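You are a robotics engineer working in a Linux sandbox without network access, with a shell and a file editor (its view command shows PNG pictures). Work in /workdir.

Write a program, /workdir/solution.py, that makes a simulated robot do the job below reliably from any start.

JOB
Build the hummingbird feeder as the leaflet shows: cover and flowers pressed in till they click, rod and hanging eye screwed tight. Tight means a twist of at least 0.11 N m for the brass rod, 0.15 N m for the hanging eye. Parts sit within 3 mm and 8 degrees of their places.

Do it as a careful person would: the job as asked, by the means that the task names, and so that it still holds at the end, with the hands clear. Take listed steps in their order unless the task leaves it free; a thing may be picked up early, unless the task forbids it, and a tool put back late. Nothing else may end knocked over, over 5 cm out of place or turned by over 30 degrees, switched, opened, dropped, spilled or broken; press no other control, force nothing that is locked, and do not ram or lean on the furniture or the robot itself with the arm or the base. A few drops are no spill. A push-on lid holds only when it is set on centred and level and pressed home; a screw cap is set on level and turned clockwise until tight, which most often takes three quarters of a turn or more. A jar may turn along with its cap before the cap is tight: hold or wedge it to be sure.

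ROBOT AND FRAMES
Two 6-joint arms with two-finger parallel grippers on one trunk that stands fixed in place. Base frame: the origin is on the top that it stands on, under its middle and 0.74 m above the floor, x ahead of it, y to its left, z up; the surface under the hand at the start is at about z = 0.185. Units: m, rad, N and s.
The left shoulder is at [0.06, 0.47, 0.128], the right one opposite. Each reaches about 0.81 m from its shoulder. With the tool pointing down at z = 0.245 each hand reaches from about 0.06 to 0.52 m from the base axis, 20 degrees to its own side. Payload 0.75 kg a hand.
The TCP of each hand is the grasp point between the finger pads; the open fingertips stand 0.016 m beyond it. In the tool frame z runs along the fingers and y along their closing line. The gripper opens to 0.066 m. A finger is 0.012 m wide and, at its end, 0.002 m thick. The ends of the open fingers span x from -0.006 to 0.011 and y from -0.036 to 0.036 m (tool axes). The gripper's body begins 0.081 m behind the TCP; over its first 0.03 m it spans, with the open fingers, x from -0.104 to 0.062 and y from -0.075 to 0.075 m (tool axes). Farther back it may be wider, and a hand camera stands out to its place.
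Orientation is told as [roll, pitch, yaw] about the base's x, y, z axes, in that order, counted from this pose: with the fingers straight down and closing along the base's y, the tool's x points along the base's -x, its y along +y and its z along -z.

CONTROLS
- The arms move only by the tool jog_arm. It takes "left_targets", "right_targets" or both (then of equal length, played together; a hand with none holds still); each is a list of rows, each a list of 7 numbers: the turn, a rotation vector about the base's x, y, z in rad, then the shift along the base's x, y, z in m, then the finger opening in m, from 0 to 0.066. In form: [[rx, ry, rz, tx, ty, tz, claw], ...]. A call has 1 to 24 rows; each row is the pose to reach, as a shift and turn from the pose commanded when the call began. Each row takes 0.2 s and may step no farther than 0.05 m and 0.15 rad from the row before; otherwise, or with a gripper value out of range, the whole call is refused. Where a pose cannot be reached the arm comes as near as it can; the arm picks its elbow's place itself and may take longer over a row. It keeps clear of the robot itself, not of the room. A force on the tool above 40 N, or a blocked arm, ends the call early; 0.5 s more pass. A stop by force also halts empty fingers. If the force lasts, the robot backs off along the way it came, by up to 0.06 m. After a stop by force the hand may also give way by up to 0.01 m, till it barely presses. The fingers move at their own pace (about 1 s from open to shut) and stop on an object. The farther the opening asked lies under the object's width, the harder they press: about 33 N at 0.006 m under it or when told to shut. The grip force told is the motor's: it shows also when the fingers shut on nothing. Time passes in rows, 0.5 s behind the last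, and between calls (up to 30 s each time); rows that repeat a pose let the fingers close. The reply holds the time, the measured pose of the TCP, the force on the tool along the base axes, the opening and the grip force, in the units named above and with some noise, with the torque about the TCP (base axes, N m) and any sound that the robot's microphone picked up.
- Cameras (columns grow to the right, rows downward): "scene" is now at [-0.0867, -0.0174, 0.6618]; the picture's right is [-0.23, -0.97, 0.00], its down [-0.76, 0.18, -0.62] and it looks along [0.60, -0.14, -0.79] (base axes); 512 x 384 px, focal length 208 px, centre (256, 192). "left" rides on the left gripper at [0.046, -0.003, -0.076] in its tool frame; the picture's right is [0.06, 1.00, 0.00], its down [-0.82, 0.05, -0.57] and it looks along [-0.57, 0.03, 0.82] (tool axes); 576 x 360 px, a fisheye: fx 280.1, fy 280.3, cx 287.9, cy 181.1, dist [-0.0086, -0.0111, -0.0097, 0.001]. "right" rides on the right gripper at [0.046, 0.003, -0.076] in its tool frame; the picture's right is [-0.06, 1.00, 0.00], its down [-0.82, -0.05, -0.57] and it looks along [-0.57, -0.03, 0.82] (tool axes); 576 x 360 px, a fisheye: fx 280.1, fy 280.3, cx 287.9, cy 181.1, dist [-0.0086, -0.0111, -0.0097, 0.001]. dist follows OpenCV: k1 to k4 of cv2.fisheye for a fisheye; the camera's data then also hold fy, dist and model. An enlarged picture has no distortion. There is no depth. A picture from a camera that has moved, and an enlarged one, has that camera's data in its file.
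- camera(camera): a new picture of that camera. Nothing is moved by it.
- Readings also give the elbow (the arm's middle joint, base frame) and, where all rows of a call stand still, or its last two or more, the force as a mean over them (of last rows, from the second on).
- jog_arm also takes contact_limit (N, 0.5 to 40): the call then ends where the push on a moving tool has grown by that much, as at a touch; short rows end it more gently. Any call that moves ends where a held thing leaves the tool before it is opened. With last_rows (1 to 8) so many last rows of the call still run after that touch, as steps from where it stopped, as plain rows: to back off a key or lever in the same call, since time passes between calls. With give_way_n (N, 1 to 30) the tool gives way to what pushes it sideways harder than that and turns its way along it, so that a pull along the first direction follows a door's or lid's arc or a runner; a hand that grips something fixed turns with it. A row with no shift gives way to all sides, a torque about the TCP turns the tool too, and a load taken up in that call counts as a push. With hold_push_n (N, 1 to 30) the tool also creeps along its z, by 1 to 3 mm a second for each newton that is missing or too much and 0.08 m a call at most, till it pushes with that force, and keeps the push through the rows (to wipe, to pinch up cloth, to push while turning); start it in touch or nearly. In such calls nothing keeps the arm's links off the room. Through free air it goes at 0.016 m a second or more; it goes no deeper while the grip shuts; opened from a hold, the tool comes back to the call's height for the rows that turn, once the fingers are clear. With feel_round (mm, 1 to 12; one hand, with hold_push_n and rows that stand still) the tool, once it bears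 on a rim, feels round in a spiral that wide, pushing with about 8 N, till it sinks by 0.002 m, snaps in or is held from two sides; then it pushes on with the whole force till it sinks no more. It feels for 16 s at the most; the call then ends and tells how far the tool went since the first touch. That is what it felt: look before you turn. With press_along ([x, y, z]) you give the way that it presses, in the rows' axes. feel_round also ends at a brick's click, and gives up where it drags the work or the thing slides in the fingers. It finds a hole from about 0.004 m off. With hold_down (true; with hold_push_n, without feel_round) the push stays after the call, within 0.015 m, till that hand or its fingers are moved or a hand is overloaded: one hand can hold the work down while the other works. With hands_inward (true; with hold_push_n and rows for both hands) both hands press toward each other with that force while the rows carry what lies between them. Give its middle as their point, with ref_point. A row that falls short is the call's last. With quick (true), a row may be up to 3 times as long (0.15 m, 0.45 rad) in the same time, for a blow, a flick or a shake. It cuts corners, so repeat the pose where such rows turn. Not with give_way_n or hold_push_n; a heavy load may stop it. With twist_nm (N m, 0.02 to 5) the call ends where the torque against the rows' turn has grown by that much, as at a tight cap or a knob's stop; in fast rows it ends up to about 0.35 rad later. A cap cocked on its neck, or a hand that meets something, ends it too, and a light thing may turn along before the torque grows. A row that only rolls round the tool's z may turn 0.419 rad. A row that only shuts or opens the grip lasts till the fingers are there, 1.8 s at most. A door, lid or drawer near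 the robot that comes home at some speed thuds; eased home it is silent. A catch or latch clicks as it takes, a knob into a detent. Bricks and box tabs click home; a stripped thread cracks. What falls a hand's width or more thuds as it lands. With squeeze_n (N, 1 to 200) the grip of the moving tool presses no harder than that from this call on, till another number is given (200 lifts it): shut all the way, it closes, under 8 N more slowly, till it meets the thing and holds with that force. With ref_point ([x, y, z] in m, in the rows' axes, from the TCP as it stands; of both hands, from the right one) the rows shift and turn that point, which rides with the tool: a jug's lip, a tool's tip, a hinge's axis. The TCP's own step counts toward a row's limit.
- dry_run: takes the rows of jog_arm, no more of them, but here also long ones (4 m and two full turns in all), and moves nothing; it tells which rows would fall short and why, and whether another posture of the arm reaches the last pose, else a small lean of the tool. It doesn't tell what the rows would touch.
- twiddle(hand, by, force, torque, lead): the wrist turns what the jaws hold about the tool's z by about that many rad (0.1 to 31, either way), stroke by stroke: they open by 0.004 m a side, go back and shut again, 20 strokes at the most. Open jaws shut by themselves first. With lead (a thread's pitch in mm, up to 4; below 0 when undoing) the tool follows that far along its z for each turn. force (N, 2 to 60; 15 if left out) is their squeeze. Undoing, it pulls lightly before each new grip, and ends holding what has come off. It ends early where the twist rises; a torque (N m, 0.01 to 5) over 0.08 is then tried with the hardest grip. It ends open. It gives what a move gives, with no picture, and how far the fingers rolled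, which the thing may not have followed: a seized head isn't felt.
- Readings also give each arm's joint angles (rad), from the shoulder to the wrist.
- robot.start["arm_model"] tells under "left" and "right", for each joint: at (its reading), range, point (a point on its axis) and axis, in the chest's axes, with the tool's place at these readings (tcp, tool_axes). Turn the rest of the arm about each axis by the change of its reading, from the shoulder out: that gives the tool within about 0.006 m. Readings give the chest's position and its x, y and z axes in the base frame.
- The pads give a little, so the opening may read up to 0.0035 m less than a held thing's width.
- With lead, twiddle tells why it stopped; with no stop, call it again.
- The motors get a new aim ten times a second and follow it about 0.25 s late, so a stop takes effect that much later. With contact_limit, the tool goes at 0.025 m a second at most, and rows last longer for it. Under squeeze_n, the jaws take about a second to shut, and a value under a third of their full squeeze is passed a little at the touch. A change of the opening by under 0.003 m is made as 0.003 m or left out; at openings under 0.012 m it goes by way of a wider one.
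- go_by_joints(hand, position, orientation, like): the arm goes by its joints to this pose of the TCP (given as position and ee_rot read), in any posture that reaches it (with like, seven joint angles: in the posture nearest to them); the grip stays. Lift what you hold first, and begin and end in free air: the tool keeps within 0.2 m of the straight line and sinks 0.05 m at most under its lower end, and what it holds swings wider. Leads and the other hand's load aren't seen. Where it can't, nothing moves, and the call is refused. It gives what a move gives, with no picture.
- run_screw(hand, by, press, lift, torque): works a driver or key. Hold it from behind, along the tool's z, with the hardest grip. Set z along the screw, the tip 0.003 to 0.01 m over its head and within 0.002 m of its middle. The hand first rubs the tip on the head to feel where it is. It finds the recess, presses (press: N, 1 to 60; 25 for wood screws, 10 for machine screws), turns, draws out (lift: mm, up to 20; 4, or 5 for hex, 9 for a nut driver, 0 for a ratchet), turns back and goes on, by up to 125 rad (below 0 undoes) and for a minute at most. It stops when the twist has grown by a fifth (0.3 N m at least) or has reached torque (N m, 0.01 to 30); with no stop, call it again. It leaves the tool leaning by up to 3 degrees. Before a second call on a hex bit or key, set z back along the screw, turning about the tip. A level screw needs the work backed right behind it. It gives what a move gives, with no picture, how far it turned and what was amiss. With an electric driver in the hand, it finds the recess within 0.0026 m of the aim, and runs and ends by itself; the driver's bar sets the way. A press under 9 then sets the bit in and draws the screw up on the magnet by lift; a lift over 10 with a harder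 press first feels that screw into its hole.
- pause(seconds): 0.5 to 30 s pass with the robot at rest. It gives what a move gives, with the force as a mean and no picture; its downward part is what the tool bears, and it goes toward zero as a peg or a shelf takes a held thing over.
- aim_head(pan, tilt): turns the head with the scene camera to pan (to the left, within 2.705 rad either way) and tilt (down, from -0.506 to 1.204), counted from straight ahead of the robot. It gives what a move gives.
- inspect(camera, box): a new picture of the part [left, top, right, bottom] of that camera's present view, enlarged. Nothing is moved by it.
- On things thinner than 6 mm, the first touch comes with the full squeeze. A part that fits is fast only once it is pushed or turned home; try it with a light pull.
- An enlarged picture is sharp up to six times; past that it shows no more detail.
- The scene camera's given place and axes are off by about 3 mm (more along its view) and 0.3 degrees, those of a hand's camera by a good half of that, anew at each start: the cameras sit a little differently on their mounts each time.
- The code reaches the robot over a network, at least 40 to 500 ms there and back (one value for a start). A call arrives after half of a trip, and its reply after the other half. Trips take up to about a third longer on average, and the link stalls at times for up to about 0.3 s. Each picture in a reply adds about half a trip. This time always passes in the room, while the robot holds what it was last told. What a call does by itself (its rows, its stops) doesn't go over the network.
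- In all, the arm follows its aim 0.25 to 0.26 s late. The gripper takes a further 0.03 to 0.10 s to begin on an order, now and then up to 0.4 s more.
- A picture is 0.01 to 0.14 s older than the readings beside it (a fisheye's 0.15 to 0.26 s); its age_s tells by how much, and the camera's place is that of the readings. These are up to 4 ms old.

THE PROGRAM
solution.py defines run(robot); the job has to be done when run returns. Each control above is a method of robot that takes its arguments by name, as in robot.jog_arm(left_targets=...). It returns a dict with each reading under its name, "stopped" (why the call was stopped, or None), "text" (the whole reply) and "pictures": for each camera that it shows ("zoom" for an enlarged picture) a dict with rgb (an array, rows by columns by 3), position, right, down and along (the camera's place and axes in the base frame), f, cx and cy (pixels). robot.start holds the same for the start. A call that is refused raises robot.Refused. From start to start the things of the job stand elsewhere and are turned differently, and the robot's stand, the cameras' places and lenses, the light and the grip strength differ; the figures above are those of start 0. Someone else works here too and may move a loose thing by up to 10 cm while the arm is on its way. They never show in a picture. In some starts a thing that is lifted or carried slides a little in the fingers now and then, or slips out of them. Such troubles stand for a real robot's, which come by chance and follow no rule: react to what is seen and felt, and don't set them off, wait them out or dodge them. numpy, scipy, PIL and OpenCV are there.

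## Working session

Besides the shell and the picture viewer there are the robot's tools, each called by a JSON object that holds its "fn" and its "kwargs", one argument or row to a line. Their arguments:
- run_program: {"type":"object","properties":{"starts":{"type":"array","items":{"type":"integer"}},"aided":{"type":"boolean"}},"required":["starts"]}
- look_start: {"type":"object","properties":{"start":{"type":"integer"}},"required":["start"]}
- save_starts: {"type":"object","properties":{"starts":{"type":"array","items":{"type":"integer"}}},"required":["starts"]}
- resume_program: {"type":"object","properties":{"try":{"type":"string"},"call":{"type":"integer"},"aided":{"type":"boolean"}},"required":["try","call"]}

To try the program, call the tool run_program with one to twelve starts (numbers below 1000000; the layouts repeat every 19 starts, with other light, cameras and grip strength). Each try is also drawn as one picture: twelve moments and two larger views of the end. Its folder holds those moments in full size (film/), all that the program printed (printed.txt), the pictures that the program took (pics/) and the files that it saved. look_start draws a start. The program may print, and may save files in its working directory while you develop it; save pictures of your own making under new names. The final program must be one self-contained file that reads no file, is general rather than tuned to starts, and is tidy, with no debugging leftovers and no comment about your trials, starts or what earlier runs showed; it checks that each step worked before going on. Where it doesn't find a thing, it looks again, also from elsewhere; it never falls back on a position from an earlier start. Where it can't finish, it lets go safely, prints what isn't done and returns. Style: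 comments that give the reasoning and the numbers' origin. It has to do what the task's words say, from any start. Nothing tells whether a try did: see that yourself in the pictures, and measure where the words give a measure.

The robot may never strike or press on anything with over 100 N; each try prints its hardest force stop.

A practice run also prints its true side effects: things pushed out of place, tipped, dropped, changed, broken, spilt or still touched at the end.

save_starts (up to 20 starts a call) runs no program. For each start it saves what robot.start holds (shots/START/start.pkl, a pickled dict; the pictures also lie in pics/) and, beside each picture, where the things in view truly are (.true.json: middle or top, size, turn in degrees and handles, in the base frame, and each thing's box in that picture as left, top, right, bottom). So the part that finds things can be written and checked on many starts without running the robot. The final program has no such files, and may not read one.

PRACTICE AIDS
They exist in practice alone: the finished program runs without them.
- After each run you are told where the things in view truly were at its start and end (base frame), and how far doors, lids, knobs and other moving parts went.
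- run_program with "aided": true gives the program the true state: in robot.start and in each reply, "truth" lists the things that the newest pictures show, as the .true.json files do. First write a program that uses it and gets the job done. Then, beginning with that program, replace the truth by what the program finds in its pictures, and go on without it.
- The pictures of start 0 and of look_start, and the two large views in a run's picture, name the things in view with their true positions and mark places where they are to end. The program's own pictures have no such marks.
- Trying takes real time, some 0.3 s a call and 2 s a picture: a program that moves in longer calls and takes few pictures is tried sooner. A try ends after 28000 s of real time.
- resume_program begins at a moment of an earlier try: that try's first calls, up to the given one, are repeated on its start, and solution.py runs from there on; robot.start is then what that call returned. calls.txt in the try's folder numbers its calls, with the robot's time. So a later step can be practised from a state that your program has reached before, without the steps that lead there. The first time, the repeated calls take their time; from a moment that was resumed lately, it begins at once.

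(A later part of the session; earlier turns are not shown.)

```bash
cd /workdir && cat src/c_arm.py
```

```text
# ----------------------------------------------------------------------------------------------
# The arms. Joints here: waist, upper arm's elevation, elbow's bend, forearm roll, wrist pitch,
# wrist roll.
# ----------------------------------------------------------------------------------------------

OPEN = 66.0
WRIST_TO_TOOL = np.array([[0.0, 0, 1], [0, 1, 0], [-1, 0, 0]])
# Friction lets a joint rest this far (rad) to either side of its command: half the gap between
# where it stops coming from above and from below. The shoulder's is for the wrist 500 mm out.
SLACK = np.array([3.0, 20.0, 6.5, 2.5, 4.0, 3.5]) * 1e-3
# N m a radian, from the torque readings while the tool is pressed on the table.
STIFFNESS = np.array([150.0, 300, 450, 63, 200, 30])
# The ranges of arm_model in these joints. The elbow stays bent and the wrist unstraightened,
# as the arm loses a freedom there.
LOWEST = np.array([-3.0, 0.17, 0.2, -2.9, 0.15, -3.0])
HIGHEST = np.array([3.0, 3.1, 2.85, 2.9, 2.17, 3.0])
# Kept free in plans, for the joints' offsets (up to 6 degrees) and for later corrections.
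SPARE = np.array([0.1, 0.08, 0.28, 0.2, 0.12, 0.15])


class Arm:
    """One arm. Poses given to it and told by it are true ones, as far as it is calibrated."""

    def __init__(self, robot, side):
        self.robot, self.side = robot, side
        start = robot.start
        model = start["arm_model"][side]
        points = 1000 * np.array(model["point"] + [model["tcp"]])
        self.shoulder = points[1] + 1000 * np.array(start["chest position"])
        self.links = [norm(points[b] - points[a]) for a, b in ((1, 3), (3, 5), (5, 7))]
        self.offset = np.zeros(6)
        self.way = np.zeros(6)
        self.opening, self.in_step = OPEN, False
        self.held, self.grip, self.source, self.clicked = None, None, None, False
        self.take(start)
        self.command, self.sag, self.free_sag = self.joints, np.zeros(6), np.zeros(6)
        self.mount = inverse(self.forward(self.joints)) @ camera_pose(start["pictures"][side])
        # The joints' zeros may each be some degrees off, but in such a way that the TCP is
        # only some millimetres off.
        rates = self.rates(np.array([0.0, 1.1, 1.3, 0.0, 1.3, 0.0]))[:3]
        self.certainty = np.diag(1 / (np.array([1.5, 1.5, 2, 3, 3, 3]) * DEG) ** 2) + rates.T @ rates / 4.0 ** 2

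    def forward(self, joints):
        waist, upper, bend = joints[:3]
        angles = np.array([upper, upper - bend])
        out, up = self.links[:2] @ np.cos(angles), self.links[:2] @ np.sin(angles)
        axes = (Rotation.from_euler("ZY", [waist, bend - upper])
                * Rotation.from_euler("XYX", joints[3:])).as_matrix() @ WRIST_TO_TOOL
        return pose(self.shoulder + [out * np.cos(waist), out * np.sin(waist), up] + self.links[2] * axes[:, 2], axes)

    def backward(self, tool):
        first, second, hand = self.links
        wrist = tool[:3, 3] - hand * tool[:3, 2] - self.shoulder
        waist = np.arctan2(wrist[1], wrist[0])
        bend = np.arccos(np.clip((wrist @ wrist - first ** 2 - second ** 2) / (2 * first * second), -1, 1))
        upper = (np.arctan2(wrist[2], norm(wrist[:2]))
                 + np.arctan2(second * np.sin(bend), first + second * np.cos(bend)))
        m = Rotation.from_euler("ZY", [waist, bend - upper]).as_matrix().T @ tool[:3, :3] @ WRIST_TO_TOOL.T
        return np.array([waist, upper, bend, np.arctan2(m[1, 0], -m[2, 0]),
                         np.arccos(np.clip(m[0, 0], -1, 1)), np.arctan2(m[0, 1], m[0, 2])])

    def rates(self, joints):
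        """The tool's shift and turn for each radian of each joint."""
        here = self.forward(joints)
        return np.array([np.concatenate(difference(here, self.forward(joints + step)))
                         for step in 1e-6 * np.eye(6)]).T * 1e6

    def reaches(self, tool, spare=1.0):
        joints = self.backward(tool) - self.offset
        return bool(np.all(joints > LOWEST + spare * SPARE) and np.all(joints < HIGHEST - spare * SPARE))

    def strain(self, tool):
        """A cost for a stretched elbow and a rolled wrist, which make small moves inexact."""
        joints = self.backward(tool)
        return 2 * max(0, 0.8 - joints[2]) ** 2 + 0.3 * joints[3] ** 2 + 0.08 * joints[5] ** 2

    def within_reach(self, tool):
        """The pose, drawn toward the shoulder as far as needed."""
        for _ in range(60):
            if self.backward(tool)[2] > LOWEST[2] + 0.1:
                break
            tool = shifted(tool, 5 * unit((self.shoulder - tool[:3, 3]) * (1, 1, 0)))
        return tool

    def heading_to(self, place):
        return np.arctan2(place[1] - self.shoulder[1], place[0] - self.shoulder[0])

    def distance_to(self, place):
        return norm(place[:2] - self.shoulder[:2])

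    @property
    def tool(self):
        return self.forward(self.joints + self.offset)

    def slack(self, joints):
        """The shoulder's friction grows with the weight that it bears, and so with the reach."""
        reach = self.links[0] * np.cos(joints[1]) + self.links[1] * np.cos(joints[1] - joints[2])
        return SLACK * (1, max(reach, 250) / 500, 1, 1, 1, 1)

    def take(self, reply):
        """Takes over the readings of a reply."""
        axes = Rotation.from_euler("xyz", reply[self.side + "_ee_rot"]).as_matrix() @ FINGERS_DOWN
        self.joints = self.backward(pose(1000 * np.array(reply[self.side + "_position"]), axes))
        self.width = 1000 * reply[self.side + "_gripper_width"]
        self.force = np.array(reply[self.side + "_contact_force"])
        self.torque = np.array(reply[self.side + "_ft_torque"])
        self.clicked |= "snap" in reply["text"]
        self.reply = reply

    def calibrate(self, picture, sight, height=None):
        """Learns the joints' offsets from a level part: it seems to lean as the camera does."""
        rates = self.rates(picture.joints + self.offset)
        rows, errors = list(rates[3:5]), list(turn_between(sight.pose[:3, 2], UP)[:2])
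        noise = np.zeros((3, 3))
        noise[:2, :2] = 9 * sight.spread[3:5, 3:5] + np.eye(2) * (0.2 * DEG) ** 2
        noise[2, 2] = 9 * sight.spread[2, 2] + 2.0 ** 2
        if height is not None:
            lever = sight.pose[:3, 3] - picture.tool[:3, 3]
            rows.append(rates[2] + np.cross(rates[3:].T, lever)[:, 2])
            errors.append(height - sight.pose[2, 3])
        rows, errors = np.array(rows), np.array(errors)
        noise = noise[:len(rows), :len(rows)]
        # The offsets drift a little with posture and load, so old sights fade.
        spread = np.linalg.inv(self.certainty) + np.eye(6) * (0.02 * DEG) ** 2
        if errors @ np.linalg.solve(rows @ spread @ rows.T + noise, errors) > 25:
            return
        self.certainty = np.linalg.inv(spread) + rows.T @ np.linalg.solve(noise, rows)
        self.offset = self.offset + np.linalg.solve(self.certainty, rows.T @ np.linalg.solve(noise, errors))

    def jump(self, goal):
        """Rows count from the last command, which no reading tells, and which a stop shifts. This
        move gives it outright. If it is refused, rows still do, only less exactly."""
        command = self.backward(goal) - self.offset
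        sent = self.forward(command + self.free_sag)
        try:
            self.take(self.robot.go_by_joints(
                hand=self.side, position=(sent[:3, 3] / 1000).tolist(), like=list(self.reply[self.side + "_joint angles"]),
                orientation=Rotation.from_matrix(sent[:3, :3] @ FINGERS_DOWN).as_euler("xyz").tolist()))
            self.command, self.sag, self.way, self.in_step = command, self.free_sag, np.zeros(6), True
        except self.robot.Refused:
            self.move(goal)

    def send(self, commands, rest=0, **options):
        """Plays joint commands. The sag under the arm's weight is added to them."""
        path = [self.command]
        for a, b in zip([self.command, *commands], commands):
            # A row may step 50 mm and 0.15 rad, or 0.419 rad if it only rolls.
            steps = [self.rates(joints) @ (b - a) for joints in (a, b)]
            count = max(max(norm(step[:3]) / 45, norm(step[3:]) / (0.135 if any((b - a)[:5]) else 0.4)) for step in steps)
            path += list(np.linspace(a, b, int(count) + 2)[1:])
        path += path[-1:] * rest
        for first in range(0, len(path) - 1, 24):
            piece, rows = np.array(path[first:first + 25]), []
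            for joints in piece[1:]:
                shift, vector = difference(self.forward(piece[0] + self.sag), self.forward(joints + self.sag))
                rows.append([float(v) for v in (*vector, *shift / 1000, self.opening / 1000)])
            self.take(self.robot.jog_arm(**{self.side + "_targets": rows}, **options))
            self.command = piece[-1]
            if self.reply["stopped"]:
                self.command, self.in_step = self.joints - self.sag, False
                break
        return self.reply

    def follow(self, route, touching=False):
        """Runs through joint readings. Each joint's command leads it by its slack, which is
        crossed at once where the joint turns round, so that all joints set off together."""
        commands, before, joints = [], self.joints, self.joints
        slack = self.slack(joints)
        lead = np.clip(self.command - joints, -slack, slack)
        for goal in route:
            way = np.where(abs(goal - joints) > 2e-4, np.sign(goal - joints), 0)
            slack = self.slack(goal)
            self.way, lead = np.where(way == 0, self.way, way), np.where(way == 0, lead, way * slack)
            commands.append(goal + lead)
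            joints = goal
        if self.send(commands, 1)["stopped"]:
            raise Trouble(f"the {self.side} arm was stopped: {self.reply['stopped']}")
        # A joint that has slid now lags its command by just its slack; one that stuck, by less.
        asked = abs(joints - before)
        stuck = (abs(self.joints - before) < 0.3 * asked) & (asked < 0.02)
        lead = np.where(asked > 2e-4, lead * np.where(stuck, 0.75, 1.0), self.command - self.joints)
        command = self.joints + np.clip(lead, -slack, slack)
        self.command, self.sag = command, self.sag + self.command - command
        if self.in_step and not touching:
            self.free_sag = self.sag

    def line(self, start, goal, speed):
        """The joint readings, row by row, of a straight line at the speed in mm a second."""
        shift, vector = difference(start, goal)
        count = int(np.ceil(max(norm(shift) / (0.2 * speed), norm(vector) / 0.12) - 1e-3))
        return [self.backward(between(start, goal, (i + 1) / count)) - self.offset for i in range(count)]

    def swing(self, start, goal, speed):
        """The same for a move in which all joints turn evenly."""
        count = max(len(self.line(start, goal, speed)), 1)
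        return list(np.linspace(self.backward(start), self.backward(goal), count + 1)[1:] - self.offset)

    def move(self, goal, speed=120.0):
        self.follow(self.line(self.tool, goal, speed) or [self.joints])

    def sink(self, by, speed=20.0, wiggle=0.0):
        """Goes straight down from where the tool is, onto or into something. With a wiggle, the
        wrist takes the TCP four times round on the way, in circles that shrink from that radius."""
        goal = shifted(self.tool, -UP * by)
        if not wiggle:
            return self.follow(self.line(self.tool, goal, speed), touching=True)
        route = np.linspace(self.joints, self.backward(goal) - self.offset, 25)[1:]
        angles, radii = np.linspace(0, 8 * np.pi, 24), np.linspace(wiggle, 0, 24)
        route[:, 3:5] += np.linalg.solve(self.rates(self.joints)[:2, 3:5], radii * [np.cos(angles), np.sin(angles)]).T
        self.follow(route, touching=True)

    def settle(self, goal, within=0.6, height_within=1.2, tries=6):
        """Corrects by the readings till the TCP is at the goal. The wrist has the least slack,
        so it makes the small corrections; 100 mm a radian weighs its lean against the place."""
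        weights = np.array([1, 1, within / height_within, 40, 40, 40])
        for _ in range(tries):
            shift, vector = difference(self.tool, goal)
            if norm(shift[:2]) < within and abs(shift[2]) < height_within and norm(vector) < 1.5 * DEG:
                return True
            error = weights * np.concatenate([shift, vector])
            rates = weights[:, None] * self.rates(self.joints + self.offset)
            best = None
            for free in itertools.product((True, False), repeat=4):
                free = np.array([*free[:3], True, free[3], True])
                step = np.zeros(6)
                step[free] = np.linalg.lstsq(rates[:, free], error, rcond=None)[0]
                # Turning a joint round lands it less exactly, by about a sixth of its slack.
                risk = np.linalg.norm(rates, axis=0) * SLACK / 6 * (step * self.way < 0)
                cost = norm(error - rates @ step) ** 2 + risk @ risk
                if best is None or cost < best[0]:
                    best = cost, step
            self.follow([self.joints + best[1]])
        return False

    def bearing(self, force):
        """How far the soft joints' commands must lie ahead to bear straight down with a force."""
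        return -force * self.rates(self.joints)[2] / 1000 / STIFFNESS

    def bear(self, force):
        """The reading holds the joints' friction too, which fades over some seconds of pressing."""
        for _ in range(5):
            if self.force[2] > force - 3:
                break
            self.send([self.command + self.bearing(min(force - self.force[2], 9))], 1)

    def press(self, most, step=4.0):
        """Presses harder and harder, till something clicks or the force is reached."""
        for _ in range(int(1.6 * most / step)):
            if self.clicked or self.force[2] > most or self.send([self.command + self.bearing(step)], 2)["stopped"]:
                break

    def roll(self, to, step=0.39, sink=0.0, **options):
        """Turns the wrist alone, by steps of so many rad a row, sinking that many mm a turn."""
        by = to - self.command[5]
        change = np.linalg.solve(self.rates(self.joints), [0, 0, -sink * by / (2 * np.pi), 0, 0, 0])
        change[5] = by
        self.send(list(self.command + np.outer(np.linspace(0, 1, int(abs(by) / step) + 2)[1:], change)), 1, **options)

    def relax(self, opening=None):
        """Takes back whatever the command lies beyond a touch. Fingers that open meanwhile neither
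        slide down what they held nor lift it."""
        self.command, self.sag, self.way = self.command + self.sag - self.free_sag, self.free_sag, np.zeros(6)
        self.opening = min(opening or self.opening, OPEN)
        self.send(list(np.linspace(self.command, self.joints, 4)[1:]), 3 if opening else 1)

    def shut(self):
        self.opening = 0.0
        self.send([self.command], 2)
```

```bash
cd /workdir && cat src/d_bench.py
```

```text
# ----------------------------------------------------------------------------------------------
# The bench: what lies where, how to look at it, and how to move and grip among it.
# ----------------------------------------------------------------------------------------------

# For each part: the width that the fingers shut on, and how high above its foot their ends are.
# The rod's 12 mm keep its top 6 mm short of the gripper's body.
HOLDS = {BASIN: (16, 39), RING: (6, 16), COVER: (34, 16.5), FLOWER: (27, 13), ROD: (22, 12), MOAT: (48, 9), EYE: (22, 7)}
# How far a part leans when it has fallen over, from the two rims that it then rests on, and how
# high its foot is then.
FALLEN = {FLOWER: [(53 * DEG, 3)], ROD: [(91.5 * DEG, 11)], EYE: [(90 * DEG, 11)], MOAT: [(90 * DEG, 24)]}
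# Parts match by 0.65 to 0.95. The best of a whole table's other things gets to 0.58; by chance at
# one given place, to 0.35.
SURE, LIKELY = 0.62, 0.5
TRAY = 5.0  # The trays' floors lie this far above the table.


class Part:
    """A part stands by itself, or rides on a base and is then placed in that one's frame."""

    def __init__(self, shape, place):
        self.shape, self.base, self.local, self.fast = shape, None, place, False

    @property
    def pose(self):
        return self.base.pose @ self.local if self.base else self.local

    @pose.setter
    def pose(self, place):
        self.local = inverse(self.base.pose) @ place if self.base else place

    @property
    def place(self):
        return self.pose[:3, 3]

    @property
    def middle(self):
        return carry(self.pose, self.shape.middle)

    def ride(self, base, seat, fast=False):
        """Puts the part on its seat in the base's frame, with the spin that it has."""
        self.local = pose(seat, upright(inverse(base.pose) @ self.pose)[:3, :3])
        self.base, self.fast = base, fast


def backed(tool, by):
    return shifted(tool, -by * tool[:3, 2])


def spun(a, angle):
    return a @ pose(axes=turn(UP * angle))


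def heading_of(a):
    return np.arctan2(a[1, 0], a[0, 0])


def at_rest(a):
    """A part that stands is level, whatever the camera's small errors make of it."""
    return upright(a) if lean_of(a) < 12 * DEG else a


def holds(shape):
    """Ways to hold a part: a cost, and the tool's pose in the part's frame."""
    for tilt, degrees in itertools.product(np.arange(0, 61, 7.5) * DEG, range(0, 360, 15)):
        # The pads touch 4 mm from their ends, which is 12 mm beyond the TCP. A tilted finger
        # has a corner lower than that, so it grips higher.
        height, a = HOLDS[shape][1] + 4 + 4 * np.sin(tilt), degrees * DEG
        if shape is RING and degrees % 90 == 45 and tilt < 0.3:
            for side in (1, -1):
                yield tilt, backed(pose((96.1 * np.cos(a), 96.1 * np.sin(a), height), tool_axes(a + side * np.pi / 2, tilt)), 12)
        elif shape is not RING and not (shape is EYE and degrees % 180):
            # Between its petals a flower has two of them on each finger, and can't rock.
            yield tilt + 0.5 * (shape is FLOWER and degrees % 60 != 0), backed(pose((0, 0, height), tool_axes(a, tilt)), 12)


def lying(shape):
    """The poses of a part that has fallen over at the origin."""
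    return [pose((0, 0, TRAY + height), Rotation.from_euler("ZY", [heading, lean]).as_matrix())
            for lean, height in FALLEN.get(shape, ()) for heading in np.linspace(0, 2 * np.pi, int(shape.size) // 2 + 8, False)]


class Bench:
    def __init__(self, robot):
        self.robot = robot
        self.arms = Arm(robot, "left"), Arm(robot, "right")
        self.head = robot.start["pictures"]["scene"]
        self.parts = [Part(shape, pose((0, 0, -1e3))) for shape in (BASIN, RING, COVER, *[FLOWER] * 3, ROD, MOAT, EYE)]
        self.missing = list(self.parts)
        self.middle, self.near_edge, self.attempt = None, -1e3, 0
        # The head's pole stands on the origin, on a foot of 55 mm radius.
        top = camera_pose(self.head)[:3, 3]
        self.pole = np.vstack([circle(55, 40)[::4, :3]] + [circle(30, 0)[::5, :3] + top * z / top[2] for z in range(50, 400, 25)])

    def part(self, shape):
        return next(part for part in self.parts if part.shape is shape)

    def other(self, arm):
        return self.arms[arm is self.arms[0]]

    @property
    def known(self):
        return [part for part in self.parts if part not in self.missing and part.base not in self.missing]

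    # ---- Looking ----

    def zoom(self, arm, point, radius):
        """An enlarged picture round a point, by an arm's camera or, with None, by the head's."""
        data = self.robot.start["pictures"][arm.side] if arm else self.head
        local = carry(inverse(arm.tool @ arm.mount if arm else camera_pose(data)), point)
        # Under 60 mm of radius, a millimetre would be more pixels than a fit can bridge.
        angle, wide = np.arccos(local[2] / norm(local)), np.arctan(max(radius, 60) / norm(local))
        # A fisheye's pixels go with the angle off its axis, a plain camera's with the tangent.
        off, half = (angle, wide) if arm else (np.tan(min(angle, 1.3)), wide / np.cos(min(angle, 1.0)) ** 1.5)
        size = np.array(np.shape(data["rgb"])[1::-1])
        side = int(np.clip(2 * data["f"] * half, 96, size.min()))
        corner = np.clip([data["cx"], data["cy"]] + data["f"] * off * unit(local[:2]) - side / 2, 0, size - side)
        box = [int(v) + extra for extra in (0, side) for v in corner]
        data = self.robot.inspect(camera=arm.side if arm else "scene", box=box)["pictures"]["zoom"]
        picture = Picture(data, arm, [])
        if arm:
            arm.joints = picture.joints
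            picture.screens = [(block, arm.mount) for block in gripper_blocks(arm.width, 1.5)[:2]]
        else:
            picture.screens = [(block, inverse(hand.tool) @ picture.pose)
                               for hand in self.arms for block in gripper_blocks(hand.width, 5)]
        return picture

    def whole(self, part):
        """The shape of a part with all that is fast to it."""
        members = [(other.shape, other.local) for other in self.parts if other.base is part and other.fast]
        return Group([(part.shape, np.eye(4))] + members) if members else part.shape

    def measure(self, part, picture, reach, doubt, any_spin=False, steady=False):
        """The sight of a part near where it is thought to be."""
        others = [(other.shape, other.pose) for other in self.known if other is not part
                  and not (other.base is part and other.fast) and norm(other.place - part.place) < 200]
        sight = locate(self.whole(part), picture, part.pose, reach, doubt, others, any_spin)
        if steady:
            # Where few edges show, a free fit wanders. Only a clearly better one proves a move.
            unmoved = fit(sight.shape, picture, part.pose, (0.003, 0.003, 1e-4), others)
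            sight = unmoved if unmoved.match > sight.match - 0.06 else sight
        if sight.match < LIKELY:
            raise Trouble(f"the {part.shape.name} isn't where it should be", part)
        return sight

    def look(self, arm, part, reach, any_spin=False):
        """Measures a part that is at rest, with a hand's camera."""
        picture = self.zoom(arm, part.middle, 1.1 * part.shape.size + reach)
        sight = self.measure(part, picture, reach, picture.doubt(part.pose, reach), any_spin)
        if part.shape.radius > 50:
            arm.calibrate(picture, sight)
        part.pose = at_rest(sight.pose)
        return sight

    def aim_head(self, point):
        way = point - camera_pose(self.head)[:3, 3]
        self.robot.aim_head(pan=0.0, tilt=float(min(np.arctan2(-way[2], way[0]), 1.2)))
        self.head = self.robot.camera(camera="scene")["pictures"]["scene"]

    def find_middle(self):
        """The red parts show even in the wide picture, and tell how far ahead the work lies."""
        self.aim_head(np.array([350.0, 0, 0]))
        camera = camera_pose(self.head)
        rows, columns = np.nonzero(colour_mask(np.asarray(self.head["rgb"]), "red"))
        rays = np.c_[columns - self.head["cx"], rows - self.head["cy"], np.full(len(rows), self.head["f"])] @ camera[:3, :3].T
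        rays = rays[rays[:, 2] < -1]
        spots = camera[:3, 3] + rays * ((15 - camera[2, 3]) / rays[:, 2:])
        spots = spots[(abs(spots[:, 0] - 300) < 450) & (abs(spots[:, 1]) < 550)]
        if not len(spots):
            raise Trouble("no red part is in view")
        self.middle = np.array([np.median(spots[:, 0]) + 70, 0, 0])
        self.aim_head(self.middle)

    def search(self, views, fallen=False):
        """Seeks the missing parts in these pictures, each given with the square that it covers."""
        for part in sorted(self.missing, key=lambda part: -part.shape.size):
            alike = [other for other in self.missing if other.shape is part.shape]
            if alike[:1] != [part]:
                continue
            shape, others = self.whole(part), [(other.shape, other.pose) for other in self.known]
            foot = part.place[2] if any(other.base is part for other in self.parts) else TRAY
            guesses = lying(part.shape) if fallen else [pose((0, 0, foot))]
            if shape is EYE and not fallen:
                guesses = spins(EYE, guesses[0])[::2]
            sights = [sight for picture, middle, reach in views if guesses
                      for sight in scan(shape, picture, middle, reach, guesses, others, len(alike) + 1)]
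            for sight in sorted(sights, key=lambda s: -s.match * s.shown ** 0.2):
                if (alike and sight.match > SURE and sight.shown > 0.5
                        and all(norm(other.place - sight.pose[:3, 3]) > 24 for other in self.known)):
                    alike[-1].pose = at_rest(sight.pose)
                    self.missing.remove(alike.pop())

    def search_by_head(self):
        if self.missing:
            spots = [self.middle + (0, y, 0) for y in (-270, 0, 270)]
            self.search([(self.zoom(None, spot, 210), spot, 250) for spot in spots])

    def search_by_hands(self):
        """Small parts, and fallen ones, show better from near by. Each hand sweeps its own side."""
        for arm, side in zip(self.arms, (1, -1)):
            if self.missing and not arm.held:
                self.park(self.other(arm))
                middle = self.middle + (0, 220 * side, 0)
                self.face(arm, middle + (20, 0, 0), 320)
                views = []
                for x, y in itertools.product((90, -90), (0, -160, 160)):
                    if self.missing:
                        views.append((self.zoom(arm, middle + (x, y, 0), 135), middle + (x, y, 0), 80))
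                        self.search(views[-1:])
                self.search(views, fallen=True)
        if self.missing:
            raise Trouble("can't find the " + ", ".join(part.shape.name for part in self.missing))

    # ---- Moving ----

    def clearance(self, arm, tools, width, gripped=None):
        """The least gap, over these poses, between all things and the gripper with its load. With
        a gripped part, the gripper alone counts, and that part doesn't."""
        part = gripped or arm.held
        load = [other for other in self.parts if part and part in (other, other.base)]
        blocks = gripper_blocks(width)
        if not gripped:
            blocks += [Block(carry(arm.grip @ inverse(part.pose) @ other.pose, other.shape.hull)) for other in load]
        corners = np.vstack([block.corners for block in blocks])
        points = np.vstack([self.pole] + [carry(other.pose, other.shape.points) for other in self.known
                                          if other is not gripped and (gripped or other not in load)])
        # A part that is missing may stand anywhere.
        floor = TRAY + max((other.shape.height for other in self.missing), default=0)
        head, least = camera_pose(self.head)[:3, 3], 1e3
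        for tool in tools:
            local = carry(inverse(tool), points)
            x, _, z = carry(tool, corners).T
            # The leaflet stands under the head's line of sight to the near edge of the parts.
            leaflet = x - self.near_edge - (head[0] - self.near_edge) * z / head[2]
            least = min(least, z.min() - floor, leaflet[z < 290].min(initial=1e3), *(block.gap(local) for block in blocks))
        return least

    def travel(self, arm, goal, speed=170.0):
        """Goes up, across and down, no higher than it takes to pass 15 mm clear of everything."""
        start = arm.tool
        for height in min(start[2, 3], goal[2, 3]) + np.arange(0, 330, 15):
            ends = [arm.within_reach(shifted(end, UP * max(0, height - end[2, 3]))) for end in (start, goal)]
            across = np.linspace(*(arm.backward(end) for end in ends), 16)
            if self.clearance(arm, map(arm.forward, across), arm.width) > 15:
                break
        else:
            raise Trouble(f"the {arm.side} arm has no free way")
        arm.follow(arm.line(start, ends[0], speed) + arm.swing(*ends, speed) + arm.line(ends[1], goal, speed))
        if not arm.in_step:
            arm.jump(goal)

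    def park(self, arm):
        """Out of the head's view and of the other arm's way."""
        place = arm.shoulder * (1, 0.96, 0) + (270, 0, 260)
        if norm(arm.tool[:3, 3] - place) > 40:
            self.travel(arm, pose(place, tool_axes(arm.heading_to(place), 0.2)), 220)

    def face(self, arm, point, distance):
        """Takes a hand's camera to where it has a point in the open space before the fingers.
        Each new attempt at a step looks from another side."""
        sides = np.roll((0, 0.5, -0.5, 1.0, -1.0), -self.attempt)
        for further, aside, tilt in itertools.product((0, 40, 80, 140), sides, (0, 0.2, 0.4, 0.6, 0.8, 1.0)):
            axes = tool_axes(arm.heading_to(point) + aside, tilt)
            # 30 degrees off the tool's z, the point is about in the middle of the picture.
            tool = pose(point - axes @ (arm.mount[:3, 3] + (distance + further) * np.array([-0.5, 0, 0.866])), axes)
            if arm.reaches(tool) and self.clearance(arm, [tool], OPEN) > 22:
                arm.opening = OPEN
                return self.travel(arm, tool)
        raise Trouble(f"the {arm.side} hand can't get near enough to look")

    def view(self, arm, part):
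        if part in self.missing:
            raise Trouble(f"the {part.shape.name} hasn't been found")
        self.park(self.other(arm))
        self.face(arm, part.middle, max(140, 2.7 * part.shape.size))
        self.look(arm, part, 25, any_spin=True)

    # ---- Gripping ----

    def crowding(self, arm, part, tool):
        """A cost for fingers that come near other things, shut on the part or opened from it."""
        width = HOLDS[part.shape][0]
        gap = min(self.clearance(arm, [tool, backed(tool, 20)], min(opening, OPEN), part) for opening in (width, width + 16))
        return 0.1 * max(0, 6 - gap) if gap > 1.5 else np.inf

    def placing(self, arm, part, seat, hold, rise):
        """The best spin of a seat for this hold, and its cost. It must be reached from above too."""
        options, best = [], (np.inf, None)
        for angle in np.arange(0, 360, 10) * DEG:
            tool = spun(seat, angle) @ hold
            if arm.reaches(tool) and arm.reaches(shifted(tool, UP * rise), 0.5):
                # With one of the cover's ports toward the arm, the boss hides neither of the others.
                ports = 1 + np.cos(3 * (heading_of(spun(seat, angle)) - arm.heading_to(seat[:3, 3])))
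                options.append((arm.strain(tool) + 0.5 * ports * (part.shape is COVER), angle))
        for cost, angle in sorted(options):
            if cost < best[0]:
                best = min(best, (cost + self.crowding(arm, part, spun(seat, angle) @ hold), angle), key=lambda b: b[0])
        return best

    def plan_hold(self, arm, part, seat, rise):
        """The easiest hold with which the part can be both taken and put on its seat."""
        options = [(cost + arm.strain(part.pose @ hold), hold) for cost, hold in holds(part.shape) if arm.reaches(part.pose @ hold)]
        best = np.inf, None
        for cost, hold in sorted(options, key=lambda option: option[0]):
            if cost < best[0]:
                cost += self.crowding(arm, part, part.pose @ hold)
            if cost < best[0]:
                best = min(best, (cost + self.placing(arm, part, seat, hold, rise)[0], hold), key=lambda b: b[0])
        if best[1] is None:
            raise Trouble(f"the {arm.side} hand has no way to hold the {part.shape.name}")
        return best[1]

    def grasp(self, arm, part, hold):
        width = HOLDS[part.shape][0]
        self.travel(arm, shifted(part.pose @ hold, UP * 30))
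        self.look(arm, part, 8)
        arm.opening = min(width + 16, OPEN)
        arm.settle(shifted(part.pose @ hold, UP * 30), 1.5, 5, 2)
        arm.move(part.pose @ hold, 40)
        arm.settle(part.pose @ hold)
        arm.grip, arm.source = inverse(arm.tool) @ part.pose, part.pose
        arm.shut()
        if abs(arm.width - width) > 4.5:
            raise Trouble(f"the fingers didn't shut on the {part.shape.name}", part)
        arm.held = part

    def lift(self, arm, by=30):
        arm.move(arm.within_reach(shifted(arm.tool, UP * by)), 50)
        self.check_grip(arm)

    def check_grip(self, arm, picture=None, reach=8):
        """Measures how the part sits in the fingers now."""
        part = arm.held
        picture = picture or self.zoom(arm, carry(arm.tool @ arm.grip, part.shape.middle), 1.2 * part.shape.size + reach)
        part.pose = picture.tool @ arm.grip
        sight = self.measure(part, picture, reach, (reach / 2, reach / 2, reach / 100), steady=True)
        arm.grip, part.pose = arm.mount @ sight.local, sight.pose

    def release(self, arm):
        arm.held.pose, arm.held = at_rest(arm.tool @ arm.grip), None
        arm.relax(arm.width + 16)
```

```bash
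cd /workdir && cat src/e_job.py
```

```text
# ----------------------------------------------------------------------------------------------
# The job, in the leaflet's order.
# ----------------------------------------------------------------------------------------------

# Where the parts' feet end up: ring and cover in the basin's frame, the others in the cover's.
SEATS = {RING: (0, 0, 6.7), COVER: (0, 0, 28), ROD: (0, 0, 30), MOAT: (0, 0, 99.7), EYE: (0, 0, 125.7)}
FLOWER_SEATS = [(x, y, 4.5) for x, y in PORTS]
# How far above its seat a part first meets what it goes onto or into.
MEETS = {RING: 30, COVER: 25, FLOWER: 9.5, ROD: 7, MOAT: 33.3, EYE: 7.8}
PITCH = 1.0
ATTEMPTS = 5
# How far above its seat a nut rests on the start of its thread.
THREADS = {ROD: 6.2, EYE: 3.9}
# What counts as tight and 0.05 N m more. The grip slips at about 0.3 N m.
TWISTS = {ROD: 0.16, EYE: 0.20}


class Job(Bench):
    def __init__(self, robot):
        super().__init__(robot)
        self.basin, self.ring, self.cover = self.parts[:3]
        self.workplace = None
        self.done = 0

    def steps(self):
        rod, eye = self.part(ROD), self.part(EYE)
        return [("find the parts", self.find_parts), ("calibrate the arms", self.calibrate),
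                ("draw the basin near", self.draw_basin_near), ("put on the perch ring", self.put_ring),
                ("press on the cover", self.press_cover),
                *(("press in a flower", lambda seat=seat: self.press_flower(seat)) for seat in FLOWER_SEATS),
                ("bring the feeder under a hand", self.move_feeder),
                ("set the rod on", lambda: self.start_thread(rod)), ("screw the rod tight", lambda: self.screw(rod)),
                ("put on the moat cup", self.put_moat),
                ("set the eye on", lambda: self.start_thread(eye)), ("screw the eye tight", lambda: self.screw(eye))]

    def work(self):
        for name, step in self.steps()[self.done:]:
            trouble = None
            for self.attempt in range(ATTEMPTS):
                try:
                    if trouble:
                        self.recover(getattr(trouble, "lost", None))
                    step()
                    break
                except (Trouble, self.robot.Refused) as error:
                    print(f"Trying to {name}: {error}.")
                    trouble = error
            else:
                return
            self.done += 1

    # ---- Getting ready ----

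    def find_parts(self):
        for arm in self.arms:
            # Straight up first: a hand may begin low over a side table.
            arm.jump(shifted(arm.tool, UP * max(10, 290 - arm.tool[2, 3])))
            self.park(arm)
        self.find_middle()
        self.search_by_head()
        self.near_edge = min([self.middle[0] - 60] + [part.place[0] for part in self.known]) - 120

    def calibrate(self):
        for part in (self.ring, self.cover):
            arm = self.arm_for(part)
            self.view(arm, part)
            self.look(arm, part, 5)
        self.search_by_hands()

    def draw_basin_near(self):
        """Both arms work on the basin. Between ring and cover the table is free and in good reach."""
        spot = (self.ring.place + self.cover.place) / 2 - (25, 0, 0)
        spot[1:] = np.clip(spot[1], *self.basin.place[1] + np.array([-25, 25])), 0
        if max(arm.distance_to(self.basin.place) for arm in self.arms) > max(arm.distance_to(spot) for arm in self.arms) + 25 > 550:
            self.set_aside(self.basin, spot[:2], 0)

    def move_feeder(self):
        """Screwing takes an upright hand, which reaches less far. The ring has left room there."""
        self.set_aside(self.cover, self.workplace, TRAY, self.arm_for(self.part(ROD)))

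    # ---- Carrying ----

    def arm_for(self, part):
        return min(self.arms, key=lambda arm: (arm.held is not part, arm.distance_to(part.place)))

    def take(self, part, seat, rise, arm=None):
        """Picks a part up so that it can be put on the seat, which is a function of nothing."""
        arm = arm or self.arm_for(part)
        if arm.held is not part:
            self.view(arm, part)
            self.grasp(arm, part, self.plan_hold(arm, part, seat(), rise))
            self.lift(arm)
        return arm

    def set_aside(self, part, place, rise, arm=None):
        def seat():
            return pose((*place, (arm.source if arm.held else part.pose)[2, 3] + rise))

        arm = arm or self.arm_for(part)
        self.take(part, seat, 30, arm)
        self.put_down(arm, spun(seat(), self.placing(arm, part, seat(), inverse(arm.grip), 30)[1] or 0))
        self.look(arm, part, 8)

    def put_down(self, arm, place):
        self.travel(arm, shifted(place, UP * 25) @ inverse(arm.grip), 120)
        self.check_grip(arm)
        self.let_down(arm, place)

    def let_down(self, arm, place):
        # Heights are some mm off from one posture to another; 4 mm too deep is only about 5 N.
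        arm.sink(arm.tool[2, 3] - (place @ inverse(arm.grip))[2, 3] + 4, 30)
        self.release(arm)
        self.back_off(arm)

    def back_off(self, arm, by=40):
        arm.move(arm.within_reach(shifted(arm.tool, UP * by)), 60)

    def bring(self, arm, target, seat, blind=None):
        """Takes the held part to just over its seat. Gives the tool's pose for heights above that."""
        part, meets = arm.held, MEETS[arm.held.shape]
        hover = meets + 18
        spin = self.placing(arm, part, target.pose @ pose(seat), inverse(arm.grip), hover)[1]
        if spin is None:
            raise Trouble(f"the {arm.side} hand can't reach the {part.shape.name}'s seat")

        def goal(height):
            return shifted(spun(target.pose @ pose(seat), spin), UP * height) @ inverse(arm.grip)

        for _ in range(3):
            self.travel(arm, goal(hover)) if norm(difference(arm.tool, goal(hover))[0]) > 25 else None
            arm.settle(goal(hover), 2, 3, 2)
            before = goal(hover)
            middle = (carry(arm.tool @ arm.grip, part.shape.middle) + carry(target.pose, seat)) / 2
            picture = self.zoom(arm, middle, 1.1 * part.shape.size)
            self.check_grip(arm, picture)
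            if blind:
                blind()
            else:
                target.pose = upright(self.measure(target, picture, 20, (15, 4, 0.02)).pose)
            # After a large correction, look again from the right place.
            if norm(difference(before, goal(hover))[0]) < 5:
                break
        arm.move(goal(meets + 4), 25)
        arm.settle(goal(meets + 4))
        return goal

    def lower(self, arm, goal, height):
        """Lowers the held part in steps that can't press hard. Where an edge holds it up, it is
        wiggled in. Within 2.5 mm of the height it may already be on its seat."""
        stalls = 0
        while (left := arm.tool[2, 3] - goal(height)[2, 3]) > 2.5:
            step, before = min(left, 9), arm.tool[2, 3]
            arm.sink(step)
            if before - arm.tool[2, 3] < 0.3 * step and arm.tool[2, 3] > goal(height)[2, 3] + 2.5:
                stalls += 1
                if stalls > 4:
                    raise Trouble(f"the {arm.held.shape.name} doesn't go down")
                arm.relax()
                arm.move(shifted(arm.tool, UP * 2), 10)
                arm.sink(6, wiggle=1.5 + 0.5 * stalls)

    def check_seat(self, arm, part, target, seat):
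        """Measures a part and what it sits on in one picture."""
        picture = self.zoom(arm, part.middle, 1.1 * part.shape.size)
        part.pose = self.measure(part, picture, 6, (4, 4, 0.03)).pose
        base = self.measure(target, picture, 6, (4, 4, 0.01)).pose
        local = inverse(base) @ part.pose
        if norm(local[:3, 3] - seat) > 3 or lean_of(local) > 5 * DEG:
            raise Trouble(f"the {part.shape.name} isn't on its seat")
        target.pose = upright(base)

    # ---- Assembling ----

    def put_loosely(self, part, target):
        seat = SEATS[part.shape]
        arm = self.take(part, lambda: target.pose @ pose(seat), MEETS[part.shape] + 18)
        goal = self.bring(arm, target, seat)
        self.lower(arm, goal, 0)
        self.release(arm)
        self.back_off(arm, 30)
        self.check_seat(arm, part, target, seat)
        part.ride(target, seat, part.shape is MOAT)
        return arm

    def put_ring(self):
        arm = self.put_loosely(self.ring, self.basin)
        self.workplace = arm.source[:2, 3]

    def put_moat(self):
        self.put_loosely(self.part(MOAT), self.cover)

    def click_in(self, arm, goal):
        part, arm.clicked = arm.held, False
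        self.lower(arm, goal, 1)
        arm.press(32)
        arm.relax()
        if not arm.clicked:
            raise Trouble(f"the {part.shape.name} didn't click")
        self.release(arm)
        self.back_off(arm, 30)

    def press_cover(self):
        """The cover hides the basin from the hand that holds it. So that hand measures the basin
        first, and the head sees that the ring round it has stayed since."""
        arm, seat = self.arm_for(self.cover), SEATS[COVER]
        if arm.held:
            self.put_down(arm, arm.source)
        self.view(arm, self.basin)
        self.look(arm, self.basin, 5)

        def ring_by_head():
            # Held to its height, so that both fits are off by the same.
            return self.measure(self.ring, self.zoom(None, self.ring.middle, 130), 20, (15, 0.02, 0.0002)).pose[:2, 3]

        def check_basin():
            if norm(ring_by_head() - before) > 2:
                raise Trouble("the basin has been moved", self.basin)

        before = ring_by_head()
        self.take(self.cover, lambda: self.basin.pose @ pose(seat), 45)
        goal = self.bring(arm, self.basin, seat, check_basin)
        self.click_in(arm, goal)
        for part in (self.ring, self.basin):
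            part.ride(self.cover, (0, 0, SEATS.get(part.shape, (0, 0, 0))[2] - seat[2]))

    def press_flower(self, seat):
        loose = [part for part in self.parts if part.shape is FLOWER and not part.base]
        flower = min(loose, key=lambda part: (self.arm_for(part).held is not part, lean_of(part.pose).__round__(1), part.place[1]))
        arm = self.take(flower, lambda: self.cover.pose @ pose(seat), 28)
        self.click_in(arm, self.bring(arm, self.cover, seat))
        flower.ride(self.cover, seat, fast=True)

    def start_thread(self, part):
        seat = SEATS[part.shape]
        arm = self.take(part, lambda: self.cover.pose @ pose(seat), 28, self.arm_for(self.cover))
        self.lower(arm, self.bring(arm, self.cover, seat), THREADS[part.shape] - 1.5)
        arm.bear(12)
        self.release(arm)
        part.ride(self.cover, seat + UP * THREADS[part.shape])

    def turn_nut(self, arm, part, end, force):
        """One stroke. Tells whether the nut is tight: the twist rose, and at once rose again."""
        before, stops = arm.joints[5], 0
        while stops < 2 and arm.joints[5] < end + 0.4 * stops - 0.15 < HIGHEST[5]:
            arm.bear(force)
            start = arm.joints[5]
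            arm.roll(end + 0.4 * stops, 0.1, PITCH, twist_nm=TWISTS[part.shape])
            stops = (stops if arm.joints[5] - start < 0.6 else 0) + 1 if arm.reply["stopped"] else 0
        by = arm.joints[5] - before
        part.local = shifted(spun(part.local, -by), -UP * PITCH * by / (2 * np.pi))
        part.local[2, 3] = max(part.local[2, 3], SEATS[part.shape][2])
        return stops == 2

    def screw(self, part):
        """Turns a nut with the wrist, stroke by stroke, bearing down so that the feeder stays put."""
        if not part.base:
            self.start_thread(part)
        arm, seat = self.arm_for(self.cover), SEATS[part.shape]
        width, height = HOLDS[part.shape][0], HOLDS[part.shape][1] + 16
        # The eye's ring must pass between the fingers, so it is gripped anew each half turn.
        end, stroke = (1.6, np.pi) if part.shape is EYE else (2.55, 5.3)
        axis, force = part.place, 15
        for count in range(20):
            angle = end - stroke
            if part.shape is EYE:
                angle = (arm.heading_to(axis) - heading_of(part.pose) + 2.8) % np.pi - 2.8
            axes, arm.opening = tool_axes(arm.heading_to(axis) - angle, 0), 46
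            if count:
                arm.roll(angle)
            else:
                tool = pose(part.place + UP * (height + 5), axes)
                if norm(arm.tool[:3, 3] - tool[:3, 3]) > 25:
                    self.travel(arm, tool)
                arm.follow(arm.swing(arm.tool, tool, 40))
            # The feeder may have turned along, but the nut stands as the fingers left it.
            spin, before = part.pose[:3, :3], self.cover.pose
            self.cover.pose = upright(self.measure(self.cover, self.zoom(arm, part.place, 60), 12, (8, 3, 0.01), True).pose)
            part.pose = pose(part.place, spin)
            if norm(difference(before, self.cover.pose)[1]) > 10 * DEG:
                force = min(force + 4, 27)
            # The fingers draw the feeder back to one axis; following it would let it wander off.
            if norm((part.place - axis)[:2]) > 3.5:
                axis = part.place
            arm.settle(pose((*axis[:2], part.place[2] + height), axes), 1.0, 1.5, 4)
            arm.shut()
            if abs(arm.width - width) > 4.5:
                loose = part.local[2, 3] > seat[2] + THREADS[part.shape] - 0.4
                raise Trouble(f"the fingers didn't shut on the {part.shape.name}", part if loose else self.cover)
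            tight = self.turn_nut(arm, part, end, force)
            # The hand has slid down a little: onto the rod's top, or into the moat cup.
            arm.relax(32)
            arm.move(shifted(arm.tool, UP * max(3, part.place[2] + height + 4 - arm.tool[2, 3])), 30)
            if not arm.in_step:
                arm.jump(shifted(arm.tool, UP * 2))
            if tight and part.local[2, 3] > seat[2] + 1.5:
                raise Trouble(f"the {part.shape.name} binds before it is down")
            if tight:
                return part.ride(self.cover, seat, fast=part.shape is ROD)
        raise Trouble(f"the {part.shape.name} doesn't get tight")

    # ---- Troubles ----

    def get_clear(self, arm, keep):
        """Takes a hand away from the work. What it holds waits over where it came from, if it may
        be kept and still sits well in the fingers; else it is put back there."""
        arm.relax()
        part = arm.held
        if part and arm.width < 2.5:
            arm.held = None
            self.lose(part)
        if not arm.held:
            arm.relax(max(arm.width + 16, 46))
        if arm.tool[2, 3] < 240:
            self.back_off(arm)
        if arm.held:
            self.travel(arm, shifted(arm.source, UP * 30) @ inverse(arm.grip), 120)
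            try:
                self.check_grip(arm, reach=20)
            except Trouble:
                keep = False
            if keep:
                return
            self.let_down(arm, arm.source)
            self.lose(part)
        self.park(arm)

    def lose(self, part):
        while part.base and (part.fast or part.shape is BASIN):
            part = part.base
        part.local, part.base = part.pose, None
        if part not in self.missing and all(arm.held is not part for arm in self.arms):
            self.missing.append(part)

    def recover(self, lost):
        for arm in self.arms:
            self.get_clear(arm, keep=self.attempt < 3 and not self.missing)
        if lost:
            self.lose(lost)
        if self.middle is not None:
            self.search_by_head()
            self.search_by_hands()

    def finish(self):
        for arm in self.arms:
            try:
                self.get_clear(arm, keep=False)
            except (Trouble, self.robot.Refused) as error:
                print(f"The {arm.side} hand can't get clear: {error}.")
        left = [name for name, _ in self.steps()[self.done:]]
        print("Not done: " + "; ".join(left) + "." if left else "The feeder is built.")


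def run(robot):
    job = Job(robot)
    job.work()
    job.finish()
```

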